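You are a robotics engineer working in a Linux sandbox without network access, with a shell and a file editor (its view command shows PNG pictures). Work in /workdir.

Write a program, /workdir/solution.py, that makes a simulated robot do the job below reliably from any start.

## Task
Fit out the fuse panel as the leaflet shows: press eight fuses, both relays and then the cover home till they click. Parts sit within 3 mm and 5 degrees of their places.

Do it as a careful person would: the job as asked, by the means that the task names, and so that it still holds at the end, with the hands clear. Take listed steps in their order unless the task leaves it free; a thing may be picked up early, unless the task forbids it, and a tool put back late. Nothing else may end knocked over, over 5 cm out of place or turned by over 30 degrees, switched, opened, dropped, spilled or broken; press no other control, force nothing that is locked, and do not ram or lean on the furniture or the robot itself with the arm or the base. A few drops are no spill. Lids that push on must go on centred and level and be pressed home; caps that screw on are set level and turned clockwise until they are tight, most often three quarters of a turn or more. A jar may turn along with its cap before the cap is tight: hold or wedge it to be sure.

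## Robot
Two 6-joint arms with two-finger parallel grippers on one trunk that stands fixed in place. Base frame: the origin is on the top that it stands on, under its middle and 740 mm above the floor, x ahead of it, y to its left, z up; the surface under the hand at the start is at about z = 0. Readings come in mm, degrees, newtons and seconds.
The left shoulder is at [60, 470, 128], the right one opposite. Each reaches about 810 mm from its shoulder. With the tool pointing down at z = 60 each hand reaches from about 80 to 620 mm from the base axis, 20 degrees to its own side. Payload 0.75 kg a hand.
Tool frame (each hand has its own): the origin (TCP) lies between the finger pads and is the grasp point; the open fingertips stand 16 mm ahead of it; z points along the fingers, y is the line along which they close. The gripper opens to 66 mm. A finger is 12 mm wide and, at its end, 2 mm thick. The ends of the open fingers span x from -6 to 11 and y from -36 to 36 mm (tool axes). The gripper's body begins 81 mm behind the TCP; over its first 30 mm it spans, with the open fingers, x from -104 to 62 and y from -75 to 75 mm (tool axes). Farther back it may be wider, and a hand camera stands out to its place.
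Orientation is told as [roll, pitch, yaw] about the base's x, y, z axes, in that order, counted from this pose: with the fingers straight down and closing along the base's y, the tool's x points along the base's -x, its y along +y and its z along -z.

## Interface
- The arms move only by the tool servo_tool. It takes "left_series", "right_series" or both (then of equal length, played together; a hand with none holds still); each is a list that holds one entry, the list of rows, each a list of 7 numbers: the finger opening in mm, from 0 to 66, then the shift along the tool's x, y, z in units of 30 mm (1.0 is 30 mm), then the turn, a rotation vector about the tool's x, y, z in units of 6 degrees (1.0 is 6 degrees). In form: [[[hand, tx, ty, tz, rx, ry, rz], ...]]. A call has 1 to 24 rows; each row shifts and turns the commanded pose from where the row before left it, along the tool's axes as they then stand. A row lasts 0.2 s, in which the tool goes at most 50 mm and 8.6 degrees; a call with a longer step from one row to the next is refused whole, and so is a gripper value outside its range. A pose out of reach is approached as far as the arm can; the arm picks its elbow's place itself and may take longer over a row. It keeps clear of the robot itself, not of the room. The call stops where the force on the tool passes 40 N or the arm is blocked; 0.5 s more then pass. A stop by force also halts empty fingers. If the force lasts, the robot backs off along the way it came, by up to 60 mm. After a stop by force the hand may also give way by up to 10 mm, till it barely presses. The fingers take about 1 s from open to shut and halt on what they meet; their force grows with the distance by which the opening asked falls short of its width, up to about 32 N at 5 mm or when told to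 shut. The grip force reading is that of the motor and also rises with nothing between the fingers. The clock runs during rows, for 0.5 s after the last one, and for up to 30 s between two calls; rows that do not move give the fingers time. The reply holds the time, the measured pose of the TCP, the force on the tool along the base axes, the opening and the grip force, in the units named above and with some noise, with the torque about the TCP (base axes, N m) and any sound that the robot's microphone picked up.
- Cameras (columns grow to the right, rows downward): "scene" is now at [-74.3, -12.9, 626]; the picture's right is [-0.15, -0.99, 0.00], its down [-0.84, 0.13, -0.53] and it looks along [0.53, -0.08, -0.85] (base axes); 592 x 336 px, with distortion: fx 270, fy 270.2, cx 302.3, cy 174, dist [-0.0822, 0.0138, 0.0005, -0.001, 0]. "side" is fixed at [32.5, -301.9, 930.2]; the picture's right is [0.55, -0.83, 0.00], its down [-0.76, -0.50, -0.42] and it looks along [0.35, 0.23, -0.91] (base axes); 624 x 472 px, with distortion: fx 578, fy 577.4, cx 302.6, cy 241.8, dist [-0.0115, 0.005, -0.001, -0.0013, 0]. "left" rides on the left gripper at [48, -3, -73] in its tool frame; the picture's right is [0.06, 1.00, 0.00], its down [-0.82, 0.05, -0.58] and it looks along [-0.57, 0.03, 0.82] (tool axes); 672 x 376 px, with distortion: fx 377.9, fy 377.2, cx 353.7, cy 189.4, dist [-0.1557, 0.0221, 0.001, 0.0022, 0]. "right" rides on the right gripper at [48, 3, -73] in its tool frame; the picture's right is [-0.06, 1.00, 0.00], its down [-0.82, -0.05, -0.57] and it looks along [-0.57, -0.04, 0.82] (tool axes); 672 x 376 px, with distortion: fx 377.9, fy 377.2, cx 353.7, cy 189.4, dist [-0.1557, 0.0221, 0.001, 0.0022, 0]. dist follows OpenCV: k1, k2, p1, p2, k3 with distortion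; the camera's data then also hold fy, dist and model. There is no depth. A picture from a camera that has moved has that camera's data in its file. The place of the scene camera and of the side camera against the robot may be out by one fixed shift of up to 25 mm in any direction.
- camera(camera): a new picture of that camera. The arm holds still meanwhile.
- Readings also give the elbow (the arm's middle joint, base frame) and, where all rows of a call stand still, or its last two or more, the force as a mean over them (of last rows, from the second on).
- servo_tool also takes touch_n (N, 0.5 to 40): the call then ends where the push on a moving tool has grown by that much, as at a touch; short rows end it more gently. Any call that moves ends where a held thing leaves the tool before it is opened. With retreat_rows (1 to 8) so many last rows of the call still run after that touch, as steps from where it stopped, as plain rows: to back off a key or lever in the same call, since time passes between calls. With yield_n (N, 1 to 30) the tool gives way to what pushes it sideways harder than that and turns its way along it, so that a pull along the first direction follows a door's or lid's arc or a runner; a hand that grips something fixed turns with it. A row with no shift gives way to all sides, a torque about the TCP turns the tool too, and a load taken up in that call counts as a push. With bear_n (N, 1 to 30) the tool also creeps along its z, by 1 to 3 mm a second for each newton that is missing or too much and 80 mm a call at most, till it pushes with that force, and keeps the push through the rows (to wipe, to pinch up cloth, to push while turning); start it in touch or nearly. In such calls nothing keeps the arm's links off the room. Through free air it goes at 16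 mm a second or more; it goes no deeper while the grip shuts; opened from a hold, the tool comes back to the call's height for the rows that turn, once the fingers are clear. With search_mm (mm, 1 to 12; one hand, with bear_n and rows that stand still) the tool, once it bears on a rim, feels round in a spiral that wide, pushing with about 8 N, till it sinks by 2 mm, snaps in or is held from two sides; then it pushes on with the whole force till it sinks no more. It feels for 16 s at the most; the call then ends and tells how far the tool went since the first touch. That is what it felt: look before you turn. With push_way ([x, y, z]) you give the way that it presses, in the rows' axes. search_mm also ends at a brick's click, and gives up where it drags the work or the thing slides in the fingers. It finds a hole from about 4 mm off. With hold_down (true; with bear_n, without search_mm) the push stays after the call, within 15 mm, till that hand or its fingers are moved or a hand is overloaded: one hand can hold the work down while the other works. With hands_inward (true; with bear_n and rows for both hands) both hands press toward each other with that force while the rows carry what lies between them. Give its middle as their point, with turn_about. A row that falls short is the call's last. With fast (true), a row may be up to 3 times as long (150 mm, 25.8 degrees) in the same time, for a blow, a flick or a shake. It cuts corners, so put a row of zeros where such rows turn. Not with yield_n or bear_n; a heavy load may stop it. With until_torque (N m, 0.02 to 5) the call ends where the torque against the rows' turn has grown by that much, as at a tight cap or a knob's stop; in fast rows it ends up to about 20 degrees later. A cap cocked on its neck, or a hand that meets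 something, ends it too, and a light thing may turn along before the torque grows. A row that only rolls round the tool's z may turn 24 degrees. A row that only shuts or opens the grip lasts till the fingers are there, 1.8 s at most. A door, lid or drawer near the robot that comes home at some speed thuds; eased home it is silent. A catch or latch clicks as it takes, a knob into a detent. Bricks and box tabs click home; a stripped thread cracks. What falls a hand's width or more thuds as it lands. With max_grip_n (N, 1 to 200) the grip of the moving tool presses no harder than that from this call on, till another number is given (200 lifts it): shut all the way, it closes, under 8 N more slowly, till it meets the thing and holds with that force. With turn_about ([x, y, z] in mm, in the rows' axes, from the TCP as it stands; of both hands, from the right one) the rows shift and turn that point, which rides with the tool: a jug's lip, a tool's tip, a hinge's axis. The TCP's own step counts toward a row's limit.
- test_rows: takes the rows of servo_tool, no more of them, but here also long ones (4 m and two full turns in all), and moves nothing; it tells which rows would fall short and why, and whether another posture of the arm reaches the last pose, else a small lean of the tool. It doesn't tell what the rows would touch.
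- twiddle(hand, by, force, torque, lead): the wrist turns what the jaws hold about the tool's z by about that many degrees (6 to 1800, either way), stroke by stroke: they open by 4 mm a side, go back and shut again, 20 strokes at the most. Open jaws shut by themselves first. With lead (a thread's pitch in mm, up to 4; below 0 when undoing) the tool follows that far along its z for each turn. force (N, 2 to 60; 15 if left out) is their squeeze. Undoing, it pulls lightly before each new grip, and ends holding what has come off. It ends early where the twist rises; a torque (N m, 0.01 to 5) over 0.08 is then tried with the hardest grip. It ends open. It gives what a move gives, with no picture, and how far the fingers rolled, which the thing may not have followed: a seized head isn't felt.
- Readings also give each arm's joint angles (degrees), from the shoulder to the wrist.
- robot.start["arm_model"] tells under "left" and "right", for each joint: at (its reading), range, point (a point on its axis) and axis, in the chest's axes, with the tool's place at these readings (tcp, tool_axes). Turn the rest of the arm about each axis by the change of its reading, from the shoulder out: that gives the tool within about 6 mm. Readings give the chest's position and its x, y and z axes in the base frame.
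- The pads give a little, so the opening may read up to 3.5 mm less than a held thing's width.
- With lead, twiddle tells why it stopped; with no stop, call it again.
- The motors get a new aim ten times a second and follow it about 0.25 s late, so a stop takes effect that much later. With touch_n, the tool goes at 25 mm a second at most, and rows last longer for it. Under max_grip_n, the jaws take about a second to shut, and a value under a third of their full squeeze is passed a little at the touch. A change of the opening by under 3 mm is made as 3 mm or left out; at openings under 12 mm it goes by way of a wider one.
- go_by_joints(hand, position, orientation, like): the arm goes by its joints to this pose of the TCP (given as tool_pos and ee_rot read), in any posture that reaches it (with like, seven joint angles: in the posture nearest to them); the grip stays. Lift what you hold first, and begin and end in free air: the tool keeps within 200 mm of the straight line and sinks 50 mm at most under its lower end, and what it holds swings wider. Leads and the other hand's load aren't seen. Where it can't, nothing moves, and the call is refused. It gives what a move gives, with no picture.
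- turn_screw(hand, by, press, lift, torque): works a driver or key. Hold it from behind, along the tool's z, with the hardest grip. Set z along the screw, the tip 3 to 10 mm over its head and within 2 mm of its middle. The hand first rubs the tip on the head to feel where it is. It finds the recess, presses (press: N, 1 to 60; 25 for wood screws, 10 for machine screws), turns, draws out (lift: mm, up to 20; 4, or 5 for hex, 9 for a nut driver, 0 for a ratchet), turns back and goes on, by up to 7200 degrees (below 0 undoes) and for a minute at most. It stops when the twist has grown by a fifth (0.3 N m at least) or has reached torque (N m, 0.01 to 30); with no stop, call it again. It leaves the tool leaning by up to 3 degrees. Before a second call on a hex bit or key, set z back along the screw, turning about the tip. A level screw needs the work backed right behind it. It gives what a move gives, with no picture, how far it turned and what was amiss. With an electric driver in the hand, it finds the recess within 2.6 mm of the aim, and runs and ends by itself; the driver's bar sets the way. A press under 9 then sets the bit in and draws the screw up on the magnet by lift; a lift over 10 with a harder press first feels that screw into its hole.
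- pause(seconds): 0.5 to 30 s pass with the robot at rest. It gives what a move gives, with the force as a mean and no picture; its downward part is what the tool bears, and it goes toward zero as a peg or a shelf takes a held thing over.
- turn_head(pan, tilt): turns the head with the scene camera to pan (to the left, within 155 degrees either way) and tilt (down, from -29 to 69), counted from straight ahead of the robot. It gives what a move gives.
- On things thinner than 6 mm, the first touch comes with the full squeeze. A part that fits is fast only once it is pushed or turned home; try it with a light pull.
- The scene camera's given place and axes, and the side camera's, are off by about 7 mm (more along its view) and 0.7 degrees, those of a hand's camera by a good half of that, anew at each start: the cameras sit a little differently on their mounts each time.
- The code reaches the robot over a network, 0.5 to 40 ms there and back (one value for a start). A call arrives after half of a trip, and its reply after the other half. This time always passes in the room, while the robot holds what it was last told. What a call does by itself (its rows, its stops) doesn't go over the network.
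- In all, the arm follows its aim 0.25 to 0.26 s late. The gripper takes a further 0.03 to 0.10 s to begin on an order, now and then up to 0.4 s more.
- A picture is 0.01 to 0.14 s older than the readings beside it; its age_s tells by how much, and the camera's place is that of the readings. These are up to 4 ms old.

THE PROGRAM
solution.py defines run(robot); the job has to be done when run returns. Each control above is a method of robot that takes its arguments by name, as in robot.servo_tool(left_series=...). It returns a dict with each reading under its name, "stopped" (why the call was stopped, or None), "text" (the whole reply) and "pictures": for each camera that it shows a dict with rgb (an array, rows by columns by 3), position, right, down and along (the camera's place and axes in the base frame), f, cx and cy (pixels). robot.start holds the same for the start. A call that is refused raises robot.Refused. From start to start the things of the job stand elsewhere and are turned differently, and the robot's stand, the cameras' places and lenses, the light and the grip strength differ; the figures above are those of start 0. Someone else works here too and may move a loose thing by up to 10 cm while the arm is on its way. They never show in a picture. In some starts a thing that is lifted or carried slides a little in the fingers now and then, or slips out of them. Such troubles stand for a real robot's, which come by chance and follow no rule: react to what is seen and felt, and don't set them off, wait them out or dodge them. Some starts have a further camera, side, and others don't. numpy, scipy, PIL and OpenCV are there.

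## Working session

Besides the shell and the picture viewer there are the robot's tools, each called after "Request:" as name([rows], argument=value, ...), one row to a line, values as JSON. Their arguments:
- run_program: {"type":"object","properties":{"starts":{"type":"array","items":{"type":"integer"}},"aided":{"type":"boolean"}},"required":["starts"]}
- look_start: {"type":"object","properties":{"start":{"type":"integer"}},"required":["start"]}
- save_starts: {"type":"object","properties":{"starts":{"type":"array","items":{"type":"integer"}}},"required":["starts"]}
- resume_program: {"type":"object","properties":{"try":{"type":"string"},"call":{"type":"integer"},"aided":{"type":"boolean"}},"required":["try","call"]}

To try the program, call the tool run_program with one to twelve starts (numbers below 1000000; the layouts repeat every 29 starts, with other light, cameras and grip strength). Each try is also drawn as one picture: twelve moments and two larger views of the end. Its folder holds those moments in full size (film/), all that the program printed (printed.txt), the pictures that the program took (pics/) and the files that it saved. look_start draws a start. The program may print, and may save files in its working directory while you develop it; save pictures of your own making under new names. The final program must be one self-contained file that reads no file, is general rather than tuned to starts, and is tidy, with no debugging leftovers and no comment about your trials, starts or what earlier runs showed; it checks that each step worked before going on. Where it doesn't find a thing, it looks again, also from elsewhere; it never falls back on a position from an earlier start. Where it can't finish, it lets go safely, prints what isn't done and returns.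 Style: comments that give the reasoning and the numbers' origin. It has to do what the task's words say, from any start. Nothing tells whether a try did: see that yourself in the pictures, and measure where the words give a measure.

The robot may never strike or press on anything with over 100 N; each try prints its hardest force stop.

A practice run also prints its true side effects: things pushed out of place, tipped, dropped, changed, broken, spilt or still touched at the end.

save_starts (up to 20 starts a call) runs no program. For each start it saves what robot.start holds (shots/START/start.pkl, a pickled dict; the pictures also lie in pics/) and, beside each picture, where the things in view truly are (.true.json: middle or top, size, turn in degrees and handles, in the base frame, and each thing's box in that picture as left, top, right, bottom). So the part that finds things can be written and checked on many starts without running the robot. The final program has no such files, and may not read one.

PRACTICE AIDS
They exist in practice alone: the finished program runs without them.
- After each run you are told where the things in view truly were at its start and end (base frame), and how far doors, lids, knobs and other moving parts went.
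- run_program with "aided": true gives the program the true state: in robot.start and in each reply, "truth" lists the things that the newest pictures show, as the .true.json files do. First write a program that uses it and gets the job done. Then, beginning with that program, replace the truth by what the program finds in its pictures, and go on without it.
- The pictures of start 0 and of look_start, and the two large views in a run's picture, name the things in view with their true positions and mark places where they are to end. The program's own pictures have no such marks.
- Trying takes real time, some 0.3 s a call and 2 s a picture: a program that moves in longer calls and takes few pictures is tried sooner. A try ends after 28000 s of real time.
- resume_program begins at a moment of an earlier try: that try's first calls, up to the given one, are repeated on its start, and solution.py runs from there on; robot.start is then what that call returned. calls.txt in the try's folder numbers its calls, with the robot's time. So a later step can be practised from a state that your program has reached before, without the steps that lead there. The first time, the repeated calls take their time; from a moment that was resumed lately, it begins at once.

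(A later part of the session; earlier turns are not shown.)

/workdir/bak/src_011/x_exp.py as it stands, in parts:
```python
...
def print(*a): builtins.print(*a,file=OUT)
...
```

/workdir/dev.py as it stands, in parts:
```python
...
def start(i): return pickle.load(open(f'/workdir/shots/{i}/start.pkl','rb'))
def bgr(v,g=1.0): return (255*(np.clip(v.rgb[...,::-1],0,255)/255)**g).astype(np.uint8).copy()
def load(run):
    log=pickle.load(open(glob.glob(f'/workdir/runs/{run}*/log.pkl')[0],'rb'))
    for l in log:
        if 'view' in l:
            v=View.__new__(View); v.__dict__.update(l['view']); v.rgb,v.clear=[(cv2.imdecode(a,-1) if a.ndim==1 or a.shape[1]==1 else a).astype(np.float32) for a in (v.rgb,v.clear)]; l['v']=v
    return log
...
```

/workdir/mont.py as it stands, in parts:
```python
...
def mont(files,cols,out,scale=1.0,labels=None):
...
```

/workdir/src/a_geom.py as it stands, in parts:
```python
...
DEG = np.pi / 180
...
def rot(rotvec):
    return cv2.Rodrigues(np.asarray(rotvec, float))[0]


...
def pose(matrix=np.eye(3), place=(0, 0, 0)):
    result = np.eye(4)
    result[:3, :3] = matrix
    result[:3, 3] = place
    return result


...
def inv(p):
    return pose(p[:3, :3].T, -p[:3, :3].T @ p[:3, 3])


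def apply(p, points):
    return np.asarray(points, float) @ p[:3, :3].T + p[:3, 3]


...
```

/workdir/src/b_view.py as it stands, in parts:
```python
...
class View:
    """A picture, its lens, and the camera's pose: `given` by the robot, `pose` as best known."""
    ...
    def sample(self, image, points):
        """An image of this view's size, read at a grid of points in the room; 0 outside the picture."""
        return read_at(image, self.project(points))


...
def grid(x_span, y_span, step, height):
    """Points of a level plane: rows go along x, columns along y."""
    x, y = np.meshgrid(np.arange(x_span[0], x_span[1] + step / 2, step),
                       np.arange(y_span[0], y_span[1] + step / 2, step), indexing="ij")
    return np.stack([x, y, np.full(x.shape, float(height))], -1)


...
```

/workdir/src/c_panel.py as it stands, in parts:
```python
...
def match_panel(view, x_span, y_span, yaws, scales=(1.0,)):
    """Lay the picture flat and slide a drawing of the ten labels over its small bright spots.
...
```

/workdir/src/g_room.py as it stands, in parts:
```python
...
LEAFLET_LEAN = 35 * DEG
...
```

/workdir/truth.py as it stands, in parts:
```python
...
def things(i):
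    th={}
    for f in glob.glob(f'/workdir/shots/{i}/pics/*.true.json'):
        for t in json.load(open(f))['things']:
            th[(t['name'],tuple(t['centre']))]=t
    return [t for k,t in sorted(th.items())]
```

```bash
cd /workdir; cat src/x_log.py src/x_exp.py; echo ------; cat bak/src_011/x_exp.py; cat truth.py; tail -20 runs/012_start12/out.txt
```

```text
import pickle,time,builtins
LOG=[]; TAG=['']; OUT=open('out.txt','w',buffering=1); NOW=[0]
np.set_printoptions(precision=2,suppress=True,linewidth=200)
def dbg(*a): builtins.print('%.0f'%NOW[0],*a,file=OUT)
_read,_look,_learn,_tips=Arm.read,Arm.look,Arm.learn,Arm.find_tips
def rd(R,r):
    _read(R,r); NOW[0]=r['time_s']
    if r.get('heard'): dbg('heard',r['heard'])
    if r.get('stopped'): dbg('STOPPED',r['stopped'][:80])
    if hasattr(R,'trim'): LOG.append(dict(kind='mv',side=R.side,tag=TAG[0],q=R.q,aim=R.aim,hand=R.hand,aimed=R.hand_at(R.aim),F=R.force,gap=R.gap,t=r['time_s']))
def lk(R):
    v=_look(R); d={k:x for k,x in v.__dict__.items() if k in('focal','middle','dist','given','pose')}
    d['rgb']=cv2.imencode('.png',v.rgb.astype(np.uint8))[1]; d['clear']=cv2.imencode('.png',v.clear.astype(np.uint8))[1]
    LOG.append(dict(kind='pic',side=R.side,tag=TAG[0],view=d,q=R.q,hand=R.hand,tips=R.tips,gap=R.gap,t=NOW[0])); return v
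def ln(R,v):
    d=difference(R.hand,v.pose@R.tips); _learn(R,v); dbg('learn',R.side,R.q/DEG,d[:3],d[3:]/DEG)
    [l for l in LOG if l['kind']=='pic'][-1]['fitted']=v.pose
def tp(R,v):
    ok=_tips(R,v); dbg('tips',ok,(R.mount@R.tips)[:3,3],'res',np.abs([difference(R.hand_at(q),s)/np.repeat((1,DEG),3) for q,s in R.sightings]).max(0),R.model[6:12]/DEG); return ok
Arm.read,Arm.look,Arm.learn,Arm.find_tips=rd,lk,ln,tp

def run(robot):
    try: run_(robot)
    finally: pickle.dump(LOG,open('log.pkl','wb'))
def run_(robot):
    s,panel,_=match_panel(View(robot.start['pictures']['scene']),(150,550),(-350,350),np.arange(-30,31,3)*DEG)
    L,R=Arm(robot,'left',panel),Arm(robot,'right',panel); room=Room(panel)
    park(L,room); TAG[0]='cal'; calibrate(R,room); TAG[0]='survey'
    for x,y in [(-170,-290),(-20,-290),(120,-290),(250,-290),(120,-110),(-20,-110),(-170,-110),(-170,70),(-20,70),(120,70),(100,230),(-80,230)]:
        v=watch(R,room,vec(x,y,0),300)
    truth={}
    for t in robot.start['truth']+[t for x in TR for t in x]: truth[t['name'],round(t['centre'][0]/6),round(t['centre'][1]/6)]=t
    py=min((-10,-60,-110,-160),key=lambda c:abs(c-inv(R.base)[1,3]-3)); toW=inv(flat_pose(355,py-3.3,0)); dbg('panel',inv(R.base)[:3,3],py)
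    LOG.append(dict(kind='truth',things=list(truth.values()),py=py))
    parts=[(t,apply(toW,t['centre'])) for t in truth.values() if t['name'].split()[0] in('green','orange','blue','red','yellow','brown','relay')]
    room.holder=flat_pose(0,-197,0)
    parts.sort(key=lambda p:(p[0]['tilt']==90 and p[1][0]<185,distances(p[1][None],room.blocks())[0]))
    for k,(t,c) in enumerate(parts[:4]):
        TAG[0]='close%d'%k; views=[]; LOG.append(dict(kind='target',tag=TAG[0],thing=t,c=c))
        for j in range(3):
            v=watch(R,room,c,160,views)
            if v: views.append(v)
        dbg(t['name'],c,[v.pose[:3,2] for v in views])
    TAG[0]='park'; park(R,room); TAG[0]='cal'; calibrate(L,room); TAG[0]='surveyL'
    for x,y in [(-170,70),(120,70),(100,230),(-80,230)]: v=watch(L,room,vec(x,y,0),300)
    c=[apply(toW,t['centre']) for t in truth.values() if 'cover' in t['name']][0]; TAG[0]='cover'; views=[]
    for d in (260,260,160): views.append(watch(L,room,c+Z*25,d,[v for v in views if v]))
TR=[]
def lk2(R):
    cam=R.robot.camera
    class P:
        start=R.robot.start
        def camera(s,**k): r=cam(**k); TR.append(r.get('truth',[])); return r
    rb=R.robot; R.robot=P()
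    try: return lk(R)
    finally: R.robot=rb
Arm.look=lk2
------

import pickle,itertools,time
LOG=[]; TAG=['']
import builtins; OUT=open('out.txt','w',buffering=1)
def print(*a): builtins.print(*a,file=OUT)
PY={0: -10, 1: -60, 2: -60, 3: -10}
def run(robot):
    try: run_(robot)
    finally: pickle.dump(LOG,open('log.pkl','wb'))
def run_(robot):
    np.set_printoptions(precision=2,suppress=True,linewidth=200)
    s,panel,_=match_panel(View(robot.start['pictures']['scene']),(150,550),(-350,350),np.arange(-30,31,3)*DEG)
    L,R=Arm(robot,'left',panel),Arm(robot,'right',panel); room=Room(panel)
    truth=robot.start['truth']; H=[t for t in truth if t['name']=='fuse holder'][0]; toW=inv(flat_pose(355,H['centre'][1]+196.7,0))
    room.holder=toW@flat_pose(*H['centre'][:2],0)
    for t in truth:
        n=t['name'].split()[0]
        if n in('green','orange','blue','red','yellow','brown','relay'):
            p=Part(n,None); p.pose=toW@flat_pose(*t['centre'][:2],(t['yaw']+90)*DEG,p.shape.half[2])@pose(place=(-p.shape.whole[0,1]/2,0,0)); room.parts.append(p)
        if n=='clear': room.cover=toW@flat_pose(*t['centre'][:2],t['yaw']*DEG)
    print([p.name for p in room.parts])
    _read=R.read
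    def rd(r):
        _read(r); ex=[l for l in r['text'].split('\n') if not l.startswith(('time_s','left','right','chest','head'))]
        if ex: print('TEXT',ex,[k for k in r if not k.startswith(('time_s','left','right','chest','head'))])
        LOG.append(dict(kind='mv',tag=TAG[0],q=R.q,aim=R.aim,hand=R.hand,aimed=R.hand_at(R.aim),F=R.force,gap=R.gap,t=r['time_s'],grip=r['right_grip_force']))
    R.read=rd
    def pic(tag,**kw):
        v=R.look(); d=dict(v.__dict__); d['rgb']=v.rgb.astype(np.uint8); d['clear']=v.clear.astype(np.uint8)
        LOG.append(dict(kind='pic',tag=tag,view=d,q=R.q,hand=R.hand,tips=R.tips,gap=R.gap,**kw)); return v
    L.play([L.chain.joints(pose(pointing_down(),(330,400,260)))])
    def watch0(arm,target,yaw,lean,dist):
        h=pose(pointing_down(yaw,lean)); c=h@inv(arm.tips); ray=c[:3,2]
        return pose(h[:3,:3],target-ray*dist-c[:3,3])
    for k,(yaw,lean,dist,tg) in enumerate([(90,15,270,(0,-10)),(45,10,220,(0,0)),(0,10,230,(0,0)),(130,35,210,(0,0)),(180,40,220,(0,0)),(90,-15,300,(0,0))]):
        q=R.joints_for(watch0(R,vec(*tg,40),yaw*DEG,lean*DEG,dist))
        if R.chain.margin(q)<2*DEG: print(k,'unreachable',q/DEG); continue
        R.play([q,q]); v=pic('cal'); p0=v.pose
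        n=lock_on(v) if len(R.sightings)<3 else fit_camera(v,(10,3*DEG),(True,True,False,False))
        d=difference(p0@R.tips,v.pose@R.tips); print(k,n,d[:3],d[3:]/DEG)
        LOG[-1]['n']=n; LOG[-1]['view']['pose']=v.pose
        if n>=8: R.learn(v)
    for y in (-100,-200,-300):
        q=R.joints_for(pose(pointing_down(60*DEG),(-170,y+60,120))); R.play([q,q]); v=pic('table')
    W=np.percentile(v.rgb[v.clear>0.5],60,axis=0)
    t0=R.tips; print('tips',R.find_tips(v),difference(t0,R.tips),W)
    HUE=dict(red=(1,-.5,-.5),green=(-.5,1,-.5),blue=(-.8,-.2,1),orange=(1,0,-1),brown=(1,0,-1),yellow=(.5,.5,-1))
    def like(v,p,tag):
        c=(v.rgb/W).astype(np.float32)
        if p.name!='relay': return [(v,c@np.float32(HUE[p.name]),0.04,FUSE.boxes)]
        return [(v,1.1-c.mean(2),0.05,RELAY.boxes)]+[(v,c.mean(2),0.05,RELAY_LABEL)]*(tag not in('over','put'))
    def refine(p,tag):
        v=pic(tag,name=p.name); q,s=fit_outline(like(v,p,tag),p.pose,np.r_[4,4,1.5,vec(.5,.5,5)*DEG],(16,12,6,3,2)); s=max(s)
        d=difference(p.pose,q); print(tag,p.name,round(s,2),d[:3],d[3:]/DEG); LOG[-1]['part']=q
        if s>0.5: p.pose=q
        if tag in('over','put','t22'): p.pose=flat_pose(*apply(p.pose,(0,0,0))[:2],yaw_of(p.pose),p.shape.half[2])
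    def sink(g,w=0.6):
        n=len(LOG); ok=R.sink(g,w); print('  sink',ok,len(LOG)-n,R.hand[:3,3]-g[:3,3],R.force)
    _look=R.look
    def lk():
        R.look=_look; v=pic('survey'); R.look=lk; return v
    R.look=lk
    for x,y in [(-170,-290),(-20,-290),(120,-290),(250,-290),(120,-110),(-20,-110),(-170,-110),(-170,70),(-20,70),(120,70),(100,230),(-80,230)]:
        v=watch(R,room,vec(x,y,0),300); print('survey',x,y,None if v is None else (v.pose[:3,3].round(),v.pose[:3,2]))
    R.look=_look
    for name,x,y in [SOCKETS[0],SOCKETS[8],SOCKETS[5]]:
        tilt=45*DEG; t0=time.time(); plan=None
        for part in sorted([p for p in room.parts if p.name==name and not p.home],key=lambda p:p.middle[0]):
            spots=list(itertools.islice(stagings(R,room,part,tilt),10))
            for hand,gap,held in fetch_grips(part)[:400]:
                if room.allows(R,hand,gap,part):
                    for lying in spots:
                        put=laid_down(part.shape,hand,held,lying)
                        if room.allows(R,put,gap,part): plan=hand,gap,held,lying,put; break
                if plan: break
            if plan: break
        print('=====',name,part.middle,'plan',plan is not None,time.time()-t0)
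        if not plan: continue
        print('stage',lying[:3,3],yaw_of(lying)/DEG,gap)
        G=inv(part.pose)@hand; TAG[0]='pick'
        travel(R,room,shifted(hand,Z*45),gap); refine(part,'over'); sink(part.pose@G)
        R.rest(1,0); print('gap',R.gap); TAG[0]='put'
        travel(R,room,shifted(put,Z*12),None,part); sink(put,1.5); R.rest(1,gap); part.pose=lying
        R.shift(Z*55); refine(part,'put')
        G=upright_grip(part.shape,tilt); TAG[0]='take'
        travel(R,room,shifted(part.pose@G,Z*22),opening(2*part.shape.half[1],7)); refine(part,'t22'); sink(part.pose@G); refine(part,'t0')
        inhand=inv(R.hand)@part.pose; R.rest(1,0); print('gap',R.gap); inhand=pose(inhand[:3,:3],inhand[:3,3]*vec(1,0,1))
        R.shift(Z*60); part.pose=R.hand@inhand; refine(part,'tlift'); G=inv(part.pose)@R.hand; print('G',G[:3,3])
        seat=seat_of(part.shape,x,y); g=seat@G; TAG[0]='ins'
        h0=PLATE_TOP+part.shape.whole[0,1]-part.shape.seated
        travel(R,room,shifted(g,Z*(h0+12)),None,part)
        for h in (h0+7,h0+2):
            sink(shifted(g,Z*h)); v=pic('h%d'%(h-h0),name=name,part=R.hand@inv(G)); p0=v.pose; n=fit_camera(v,(1.5,0.4*DEG),(False,False)); R.trim=v.pose@inv(p0)@R.trim
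            d=difference(p0@R.tips,v.pose@R.tips); print('fix',n,d[:3],d[3:]/DEG)
        for h in np.arange(h0,-1,-2):
            R.steer(shifted(g,Z*h)); P=R.hand@inv(G); print(round(h,1),P[:3,3]-(x,y,0),rotvec(P[:3,:3]@seat[:3,:3].T)/DEG,R.force,R.clicks)
            if P[2,3]-part.shape.seated-h>2.5: break
        pic('in',name=name,part=R.hand@inv(G))
        TAG[0]='press'; q0=R.aim; dq=R.yielding(-Z,seat[:3,3]); c0=R.clicks
        for f in (3,6,9,12,15,18,21):
            R.play([q0+dq*f]); P=R.hand@inv(G); print('f',f,P[:3,3]-(x,y,0),R.force,R.gap,R.clicks)
            if R.clicks>c0: print([l for l in R.reply['text'].split('\n') if 'click' in l]); break
            if norm(R.force)>33: break
        pic('pressed',name=name,part=R.hand@inv(G)); R.play([q0]); R.rest(1,opening(2*part.shape.half[1],3)); R.shift(Z*45); part.pose=seat; part.home=True
        refine(part,'up'); part.pose=seat; TAG[0]='poke'
        g=pose(g[:3,:3],vec(x,y,part.shape.seated)+g[:3,0]*TIP_HALF); R.rest(1,0); print('gap',R.gap); sink(shifted(g,Z*4)); R.steer(shifted(g,Z*1.5))
        q0=R.aim; dq=R.yielding(-Z,seat[:3,3]); c0=R.clicks
        for f in (3,6,9,12,15,18,21,24):
            R.play([q0+dq*f]); print('poke',f,R.hand[:3,3]-g[:3,3],R.force,R.clicks)
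            if R.clicks>c0 or norm(R.force)>33: break
        R.play([q0]); R.shift(Z*45); R.rest(1,40); refine(part,'up'); part.pose=seat; R.trim=np.eye(4)
    R.shift(Z*70,gap=66); pic('end')
import json,glob,pickle
def things(i):
    th={}
    for f in glob.glob(f'/workdir/shots/{i}/pics/*.true.json'):
        for t in json.load(open(f))['things']:
            th[(t['name'],tuple(t['centre']))]=t
    return [t for k,t in sorted(th.items())]
11 learn right [ 41.82  11.71  81.67  27.95  65.   124.32] [-24.37   6.66  -1.02] [-1.68 -2.55 -0.42]
16 learn right [ 68.76  53.41  12.5   -3.38 116.69 110.85] [-8.77 -6.91  1.36] [-0.75 -0.12  0.39]
27 learn right [  56.39   -6.54  110.97  -12.93   30.16 -159.44] [-4.04  2.54 -1.8 ] [0.54 0.26 0.29]
30 learn right [  53.95   25.08   57.61   -6.39   77.74 -156.89] [ 4.26 -1.57 -0.03] [-0.45  0.28 -0.06]
40 learn right [ 35.05  48.11  38.94  48.77 110.94  74.61] [-0.16  3.67 -0.21] [ 0.75 -0.06  0.56]
45 learn right [ 49.04   0.47 114.18  26.22  20.74 149.25] [-0.84 -0.99  0.18] [-0.29  0.16 -0.21]
51 tips True [ 3.88  0.09 16.57] res [0.78 1.41 1.22 0.39 0.18 0.17] [-0.19 -0.37  0.82 -2.49 -0.03  1.73]
92 panel [358.27 -66.03   0.44] -60
103 yellow blade fuse [ 38.  133.3   9. ] [array([-0.04, -0.  , -1.  ]), array([-0.15,  0.16, -0.98]), array([-0.06, -0.04, -1.  ])]
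118 blue blade fuse [ 249.  -225.7    3. ] [array([-0.05,  0.22, -0.97]), array([-0.05,  0.22, -0.97]), array([-0.05,  0.22, -0.97])]
124 STOPPED stopped in row 21 (right hand): the force on the tool passed its limit at 40 N (
```

View /workdir/runs/012_start12/film.png

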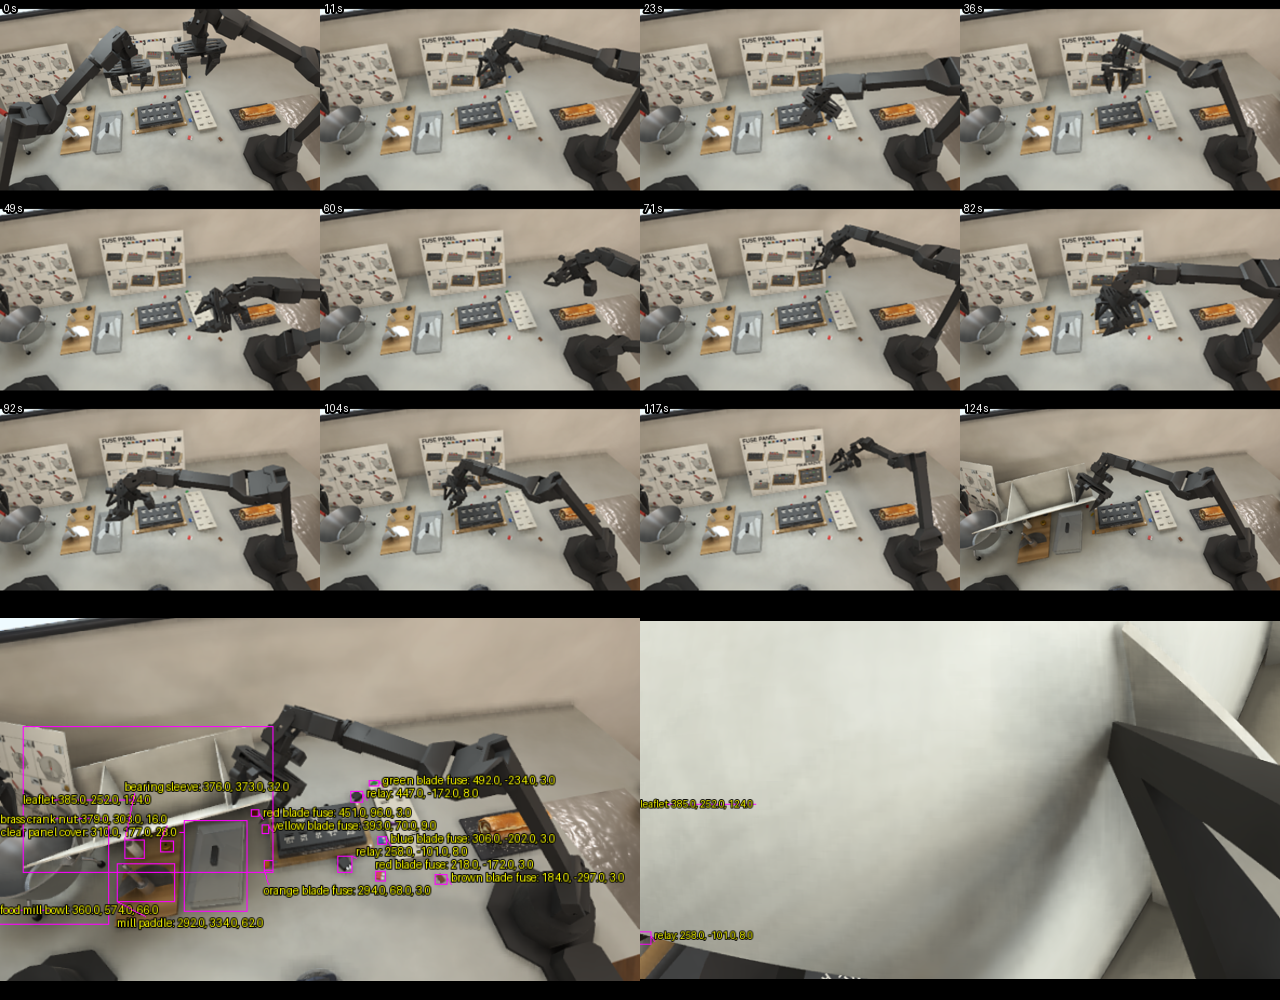

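```bash
cd /workdir; cat > t.py <<'E'
from truth import things
import numpy as np
PY={0:-10,3:-10,6:-10,7:-110,11:-110,25:-110,27:-110,13:-160}
names=set()
for i in range(29):
    T=things(i); py=PY.get(i,-60)-3.3
    f=lambda t:'(%4.0f %4.0f %3.0f|%4.0f)'%(t['centre'][0]-355,t['centre'][1]-py,t['centre'][2],t['yaw'])
    g=lambda n:' '.join(f(t) for t in T if t['name'].startswith(n) and (n!='leaflet' or abs(t['centre'][1]-py)<200))
    print(i,'L',g('leaflet'),'C',g('clear'),'P',g('mill paddle'),'H',g('fuse holder'))
    names|={t['name'] for t in T}
print(names)
print([t for t in things(0) if t['name'][:4] in('leaf','clea')])
E
python3 t.py
```

```text
0 L ( 274    3 133| -90) C ( -74  209  28|-156) P  H (   0 -197   9| -90)
1 L ( 274    3 133| -90) C ( -24  234  28| 176) P  H (   0 -197   9| -90)
2 L ( 274    3 133| -90) C ( -78  213  28|  -1) P  H (   0 -197   9| -90)
3 L  C (   9  198  28| 175) P  H (   0 -197   9| -90)
4 L ( 274    3 133| -90) C ( -95  201  28|  -7) P  H (   0 -197   9| -90)
5 L  C (   7  204  28|  -6) P  H 
6 L ( 273   28 133| -92) C (  20  203  28|  -6) P  H (   0 -197   9| -90)
7 L  C ( -51  204  28|-177) P ( -30  388  62| -90) H (   0 -197   9| -90)
8 L  C ( -56  250  28|   0) P ( -30  388  62| -90) H (   0 -197   9| -90)
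9 L  C ( -30  200  28| -10) P ( -30  388  62| -90) H (   0 -197   9| -90)
10 L  C ( -10  215  28|-175) P ( -30  388  62| -90) H (   0 -197   9| -90)
11 L  C (  23  244  28|  -4) P ( -30  388  62| -90) H (   0 -197   9| -90)
12 L ( 272   30 133| -92) C ( -45  240  28| 177) P  H (   0 -197   9| -90)
13 L  C (-149  198  28|-146) P ( -30  388  62| -90) H (   0 -197   9| -90)
14 L  C ( -25  223  28|   3) P ( -30  388  62| -90) H 
15 L  C (-133  208  28|   6) P ( -30  388  62| -90) H (   0 -197   9| -90)
16 L ( 274    3 133| -90) C ( -15  224  28|  -8) P  H (   0 -197   9| -90)
17 L ( 274    3 133| -90) C (  45  236  28|-169) P  H (   0 -197   9| -90)
18 L  C (  -9  220  28|   9) P  H (   0 -197   9| -90)
19 L  C (  14  192  28| -13) P  H (   0 -197   9| -90)
20 L  C ( -61  190  28|-153) P  H (   0 -197   9| -90)
21 L  C (  33  222  28|  -2) P ( -30  388  62| -90) H (   0 -197   9| -90)
22 L  C (-156  154  28| -79) P  H (   0 -197   9| -90)
23 L ( 274    3 133| -90) C ( -22  225  28|  18) P  H (   0 -197   9| -90)
24 L  C ( -86  186  28|  19) P ( -30  388  62| -90) H 
25 L  C (-104  186  28|   5) P ( -30  388  62| -90) H 
26 L  C ( -78  190  28|-161) P ( -30  388  62| -90) H (   0 -197   9| -90)
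27 L  C (-102  217  28| -10) P ( -30  388  62| -90) H ( -12 -228   9|-107)
28 L  C (-178  183  28|   8) P ( -30  388  62| -90) H (   0 -197   9| -90)
{'fuse holder', 'food mill bowl', 'leaflet', 'orange blade fuse', 'white blade fuse', 'bearing sleeve', 'brown blade fuse', 'red blade fuse', 'thumb nut', 'blue blade fuse', 'relay', 'brass crank nut', 'yellow blade fuse', 'clear panel cover', 'sugared slate board', 'purple blade fuse', 'green blade fuse', 'mill paddle', 'mill parts board', 'small pumpkin roll'}
[{'name': 'clear panel cover', 'centre': [281.0, 196.0, 28.0], 'size': [196.0, 110.0, 56.0], 'yaw': -156.0, 'tilt': 0, 'foot_top_z': [0.0, 56.0], 'box': [505, -44, 692, 117]}, {'name': 'leaflet', 'centre': [629.0, -10.0, 133.0], 'size': [420.0, 193.0, 265.0], 'yaw': -90.0, 'tilt': 0, 'foot_top_z': [0.0, 265.0], 'box': [44, 202, 520, 423]}]
```

```bash
cd /workdir; cat mont.py; cat > t2.py <<'E'
from dev import *
log=load('012_start0')
P=[l for l in log if l['kind']=='pic']
print([(l['tag'],l['side'][0]) for l in P])
S=[bgr(l['v'],0.8) for l in P if l['tag']=='survey']
im=np.vstack([np.hstack([cv2.resize(s,None,fx=.66,fy=.66,interpolation=cv2.INTER_AREA) for s in S[k:k+3]]) for k in range(0,12,3)])
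cv2.imwrite('v/a.png',im)
E
rm -f v/a.png; python3 t2.py
```

```text
import sys,cv2,numpy as np
def mont(files,cols,out,scale=1.0,labels=None):
    ims=[cv2.imread(f) if isinstance(f,str) else f for f in files]
    h=max(i.shape[0] for i in ims); w=max(i.shape[1] for i in ims)
    rows=(len(ims)+cols-1)//cols
    M=np.zeros((rows*h,cols*w,3),np.uint8)
    for k,i in enumerate(ims):
        M[(k//cols)*h:(k//cols)*h+i.shape[0],(k%cols)*w:(k%cols)*w+i.shape[1]]=i
        if labels: cv2.putText(M,str(labels[k]),((k%cols)*w+3,(k//cols)*h+14),0,0.5,(0,255,255),1)
    if scale!=1: M=cv2.resize(M,None,fx=scale,fy=scale,interpolation=cv2.INTER_CUBIC if scale>1 else cv2.INTER_AREA)
    cv2.imwrite(out,M)
[('cal', 'r'), ('cal', 'r'), ('cal', 'r'), ('cal', 'r'), ('cal', 'r'), ('cal', 'r'), ('cal', 'r'), ('cal', 'r'), ('survey', 'r'), ('survey', 'r'), ('survey', 'r'), ('survey', 'r'), ('survey', 'r'), ('survey', 'r'), ('survey', 'r'), ('survey', 'r'), ('survey', 'r'), ('survey', 'r'), ('survey', 'r'), ('close0', 'r'), ('close0', 'r'), ('close0', 'r'), ('close1', 'r'), ('close1', 'r'), ('close1', 'r'), ('close2', 'r'), ('close2', 'r'), ('close2', 'r'), ('close3', 'r'), ('close3', 'r'), ('close3', 'r'), ('cal', 'l'), ('cal', 'l'), ('cal', 'l'), ('cal', 'l'), ('cal', 'l'), ('cal', 'l'), ('cal', 'l'), ('cal', 'l'), ('surveyL', 'l'), ('surveyL', 'l'), ('surveyL', 'l'), ('surveyL', 'l'), ('cover', 'l'), ('cover', 'l'), ('cover', 'l')]Traceback (most recent call last):
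  File "/workdir/t2.py", line 6, in <module>
    im=np.vstack([np.hstack([cv2.resize(s,None,fx=.66,fy=.66,interpolation=cv2.INTER_AREA) for s in S[k:k+3]]) for k in range(0,12,3)])
    return _nx.concatenate(arrs, 0, dtype=dtype, casting=casting)
           ~~~~~~~~~~~~~~~^^^^^^^^^^^^^^^^^^^^^^^^^^^^^^^^^^^^^^^
ValueError: all the input array dimensions except for the concatenation axis must match exactly, but along dimension 1, the array at index 0 has size 1332 and the array at index 3 has size 888
```

View /workdir/v/a.png

```text
The path /workdir/v/a.png does not exist. Please provide a valid path.
```

```bash
cd /workdir; cat > t2.py <<'E'
from dev import *
log=load('012_start0')
P=[l for l in log if l['kind']=='pic']
S=[bgr(l['v'],0.8) for l in P if l['tag'] in('survey','surveyL')]
mont(S,3,'v/a.png',0.66)
E
rm -f v/a.png; python3 t2.py
```

```text
(no output)
```

View /workdir/v/a.png

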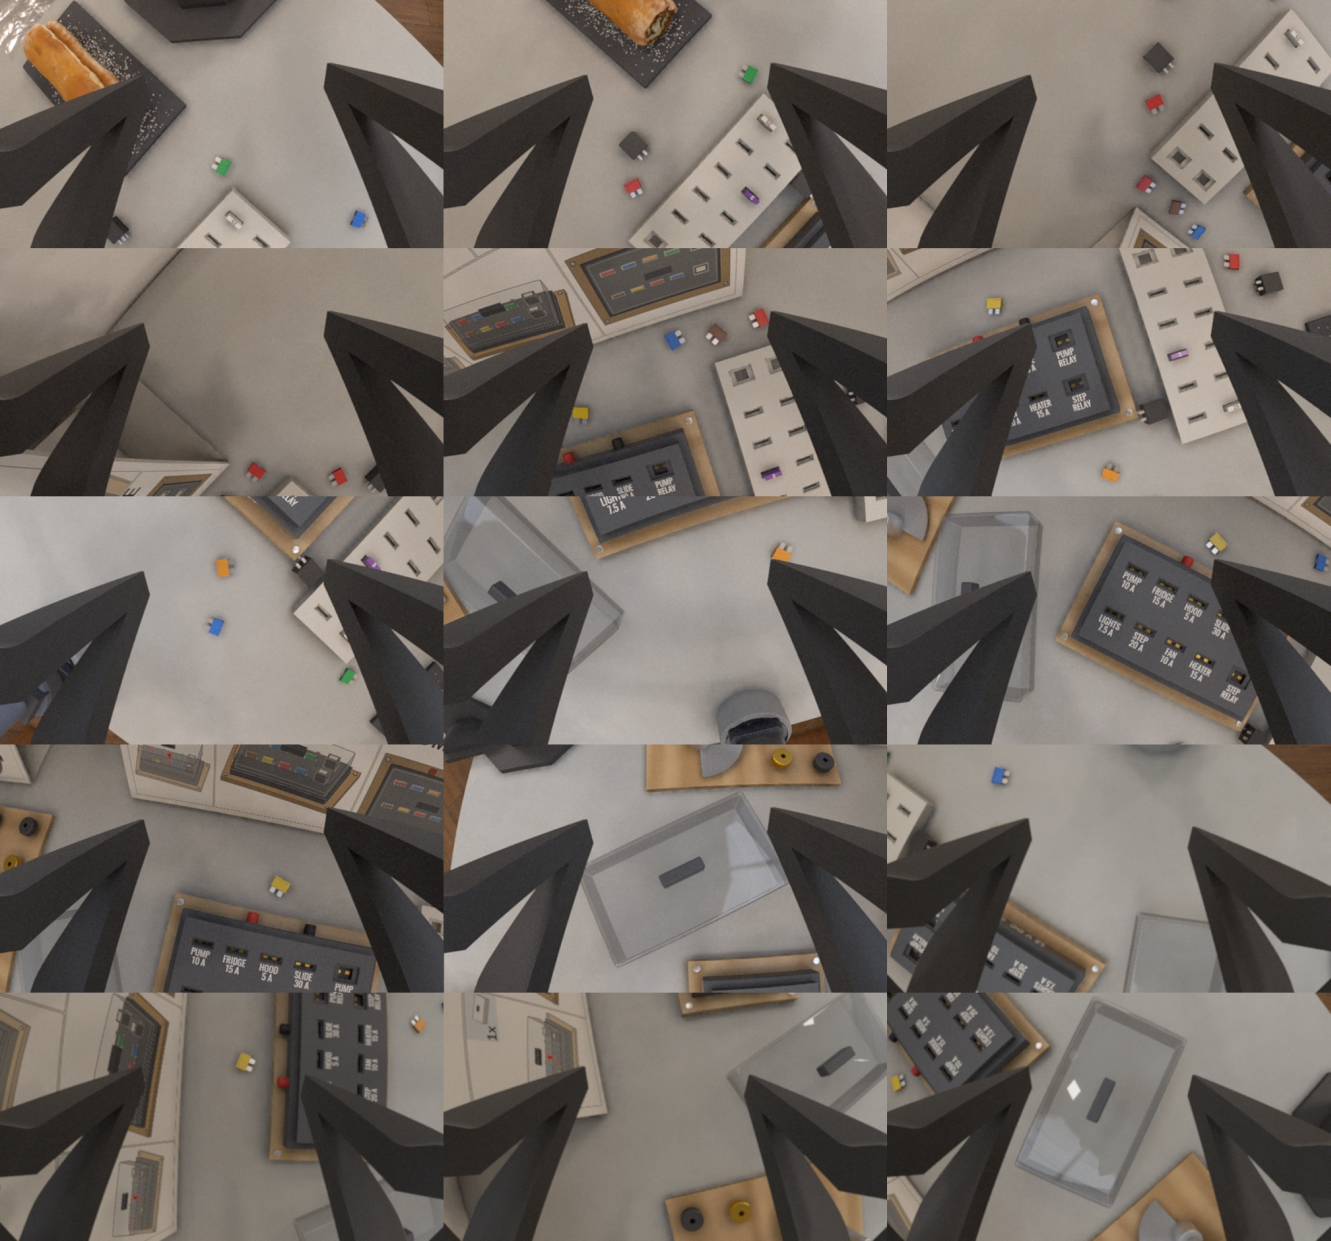

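```bash
cd /workdir; cat > t2.py <<'E'
from dev import *
log=load('012_start0')
P=[l for l in log if l['kind']=='pic']
face=pose(rot(Y * LEAFLET_LEAN), (177, 3, 0))
g=grid((0,330),(-230,230),0.7,0); pts=apply(face,np.stack([g[...,2],g[...,1],g[...,0]],-1))[::-1,::-1]
ims=[]
for l in P:
    v=l['v']; c=v.sample(v.clear,pts)*(apply(inv(v.pose),pts)[...,2]>0)
    ims.append((c.sum(),(v.sample(v.rgb,pts)*c[...,None])[...,::-1].astype(np.uint8),l['tag']))
ims.sort(key=lambda a:-a[0])
st=start(0); v=View(st['pictures']['scene']); s,panel,_=match_panel(v,(150,550),(-350,350),np.arange(-30,31,3)*DEG); v.pose=inv(panel)@v.pose
mont([i[1] for i in ims[:3]]+[v.sample(v.rgb,pts)[...,::-1].astype(np.uint8)],2,'v/a.png',1,[i[2] for i in ims[:4]])
from truth import things
PY={0:-10,3:-10,6:-10,7:-110,11:-110,25:-110,27:-110,13:-160}
for i in range(29):
    for t in things(i):
        c=np.array(t['centre'])-(355,PY.get(i,-60)-3.3,0)
        if t['name'].split()[-1] in('fuse','relay') and t['name'][:3] not in('whi','pur') and (c[0]>150 or t['tilt'] not in (90,) ): print(i,t['name'],c,t['tilt'],t['size'])
E
rm -f v/a.png; python3 t2.py
```

```text
0 blue blade fuse [ 153.  -119.7    3. ] 90 [19.0, 5.0, 19.0]
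0 relay [ -72.  -129.7   12. ] 107 [22.0, 15.0, 31.0]
1 green blade fuse [ 154.  -266.7    3. ] 90 [19.0, 5.0, 19.0]
6 relay [ 194.  -321.7    8. ] 90 [22.0, 15.0, 31.0]
6 yellow blade fuse [ 156.  -216.7    3. ] 90 [19.0, 5.0, 19.0]
7 orange blade fuse [ 295.  -205.7    3. ] 90 [19.0, 5.0, 19.0]
11 brown blade fuse [ 155.  -272.7    3. ] 90 [19.0, 5.0, 19.0]
12 blue blade fuse [ 249.  -225.7    3. ] 90 [19.0, 5.0, 19.0]
12 yellow blade fuse [ 38.  133.3   9. ] 180 [19.0, 5.0, 19.0]
13 orange blade fuse [  78.  -111.7    8. ] 131 [19.0, 5.0, 19.0]
14 green blade fuse [ 228.  -253.7    3. ] 90 [19.0, 5.0, 19.0]
14 red blade fuse [ 152.  -253.7    3. ] 90 [19.0, 5.0, 19.0]
15 yellow blade fuse [ 153.  -132.7    3. ] 90 [19.0, 5.0, 19.0]
18 relay [ 91.  107.3  13. ] 74 [22.0, 15.0, 31.0]
19 relay [  -1.  -129.7   12. ] 108 [22.0, 15.0, 31.0]
25 relay [ 186.  -298.7    8. ] 90 [22.0, 15.0, 31.0]
27 relay [ 167.  -309.7    8. ] 90 [22.0, 15.0, 31.0]
27 yellow blade fuse [ -81.  -114.7    8. ] 128 [19.0, 5.0, 19.0]
```

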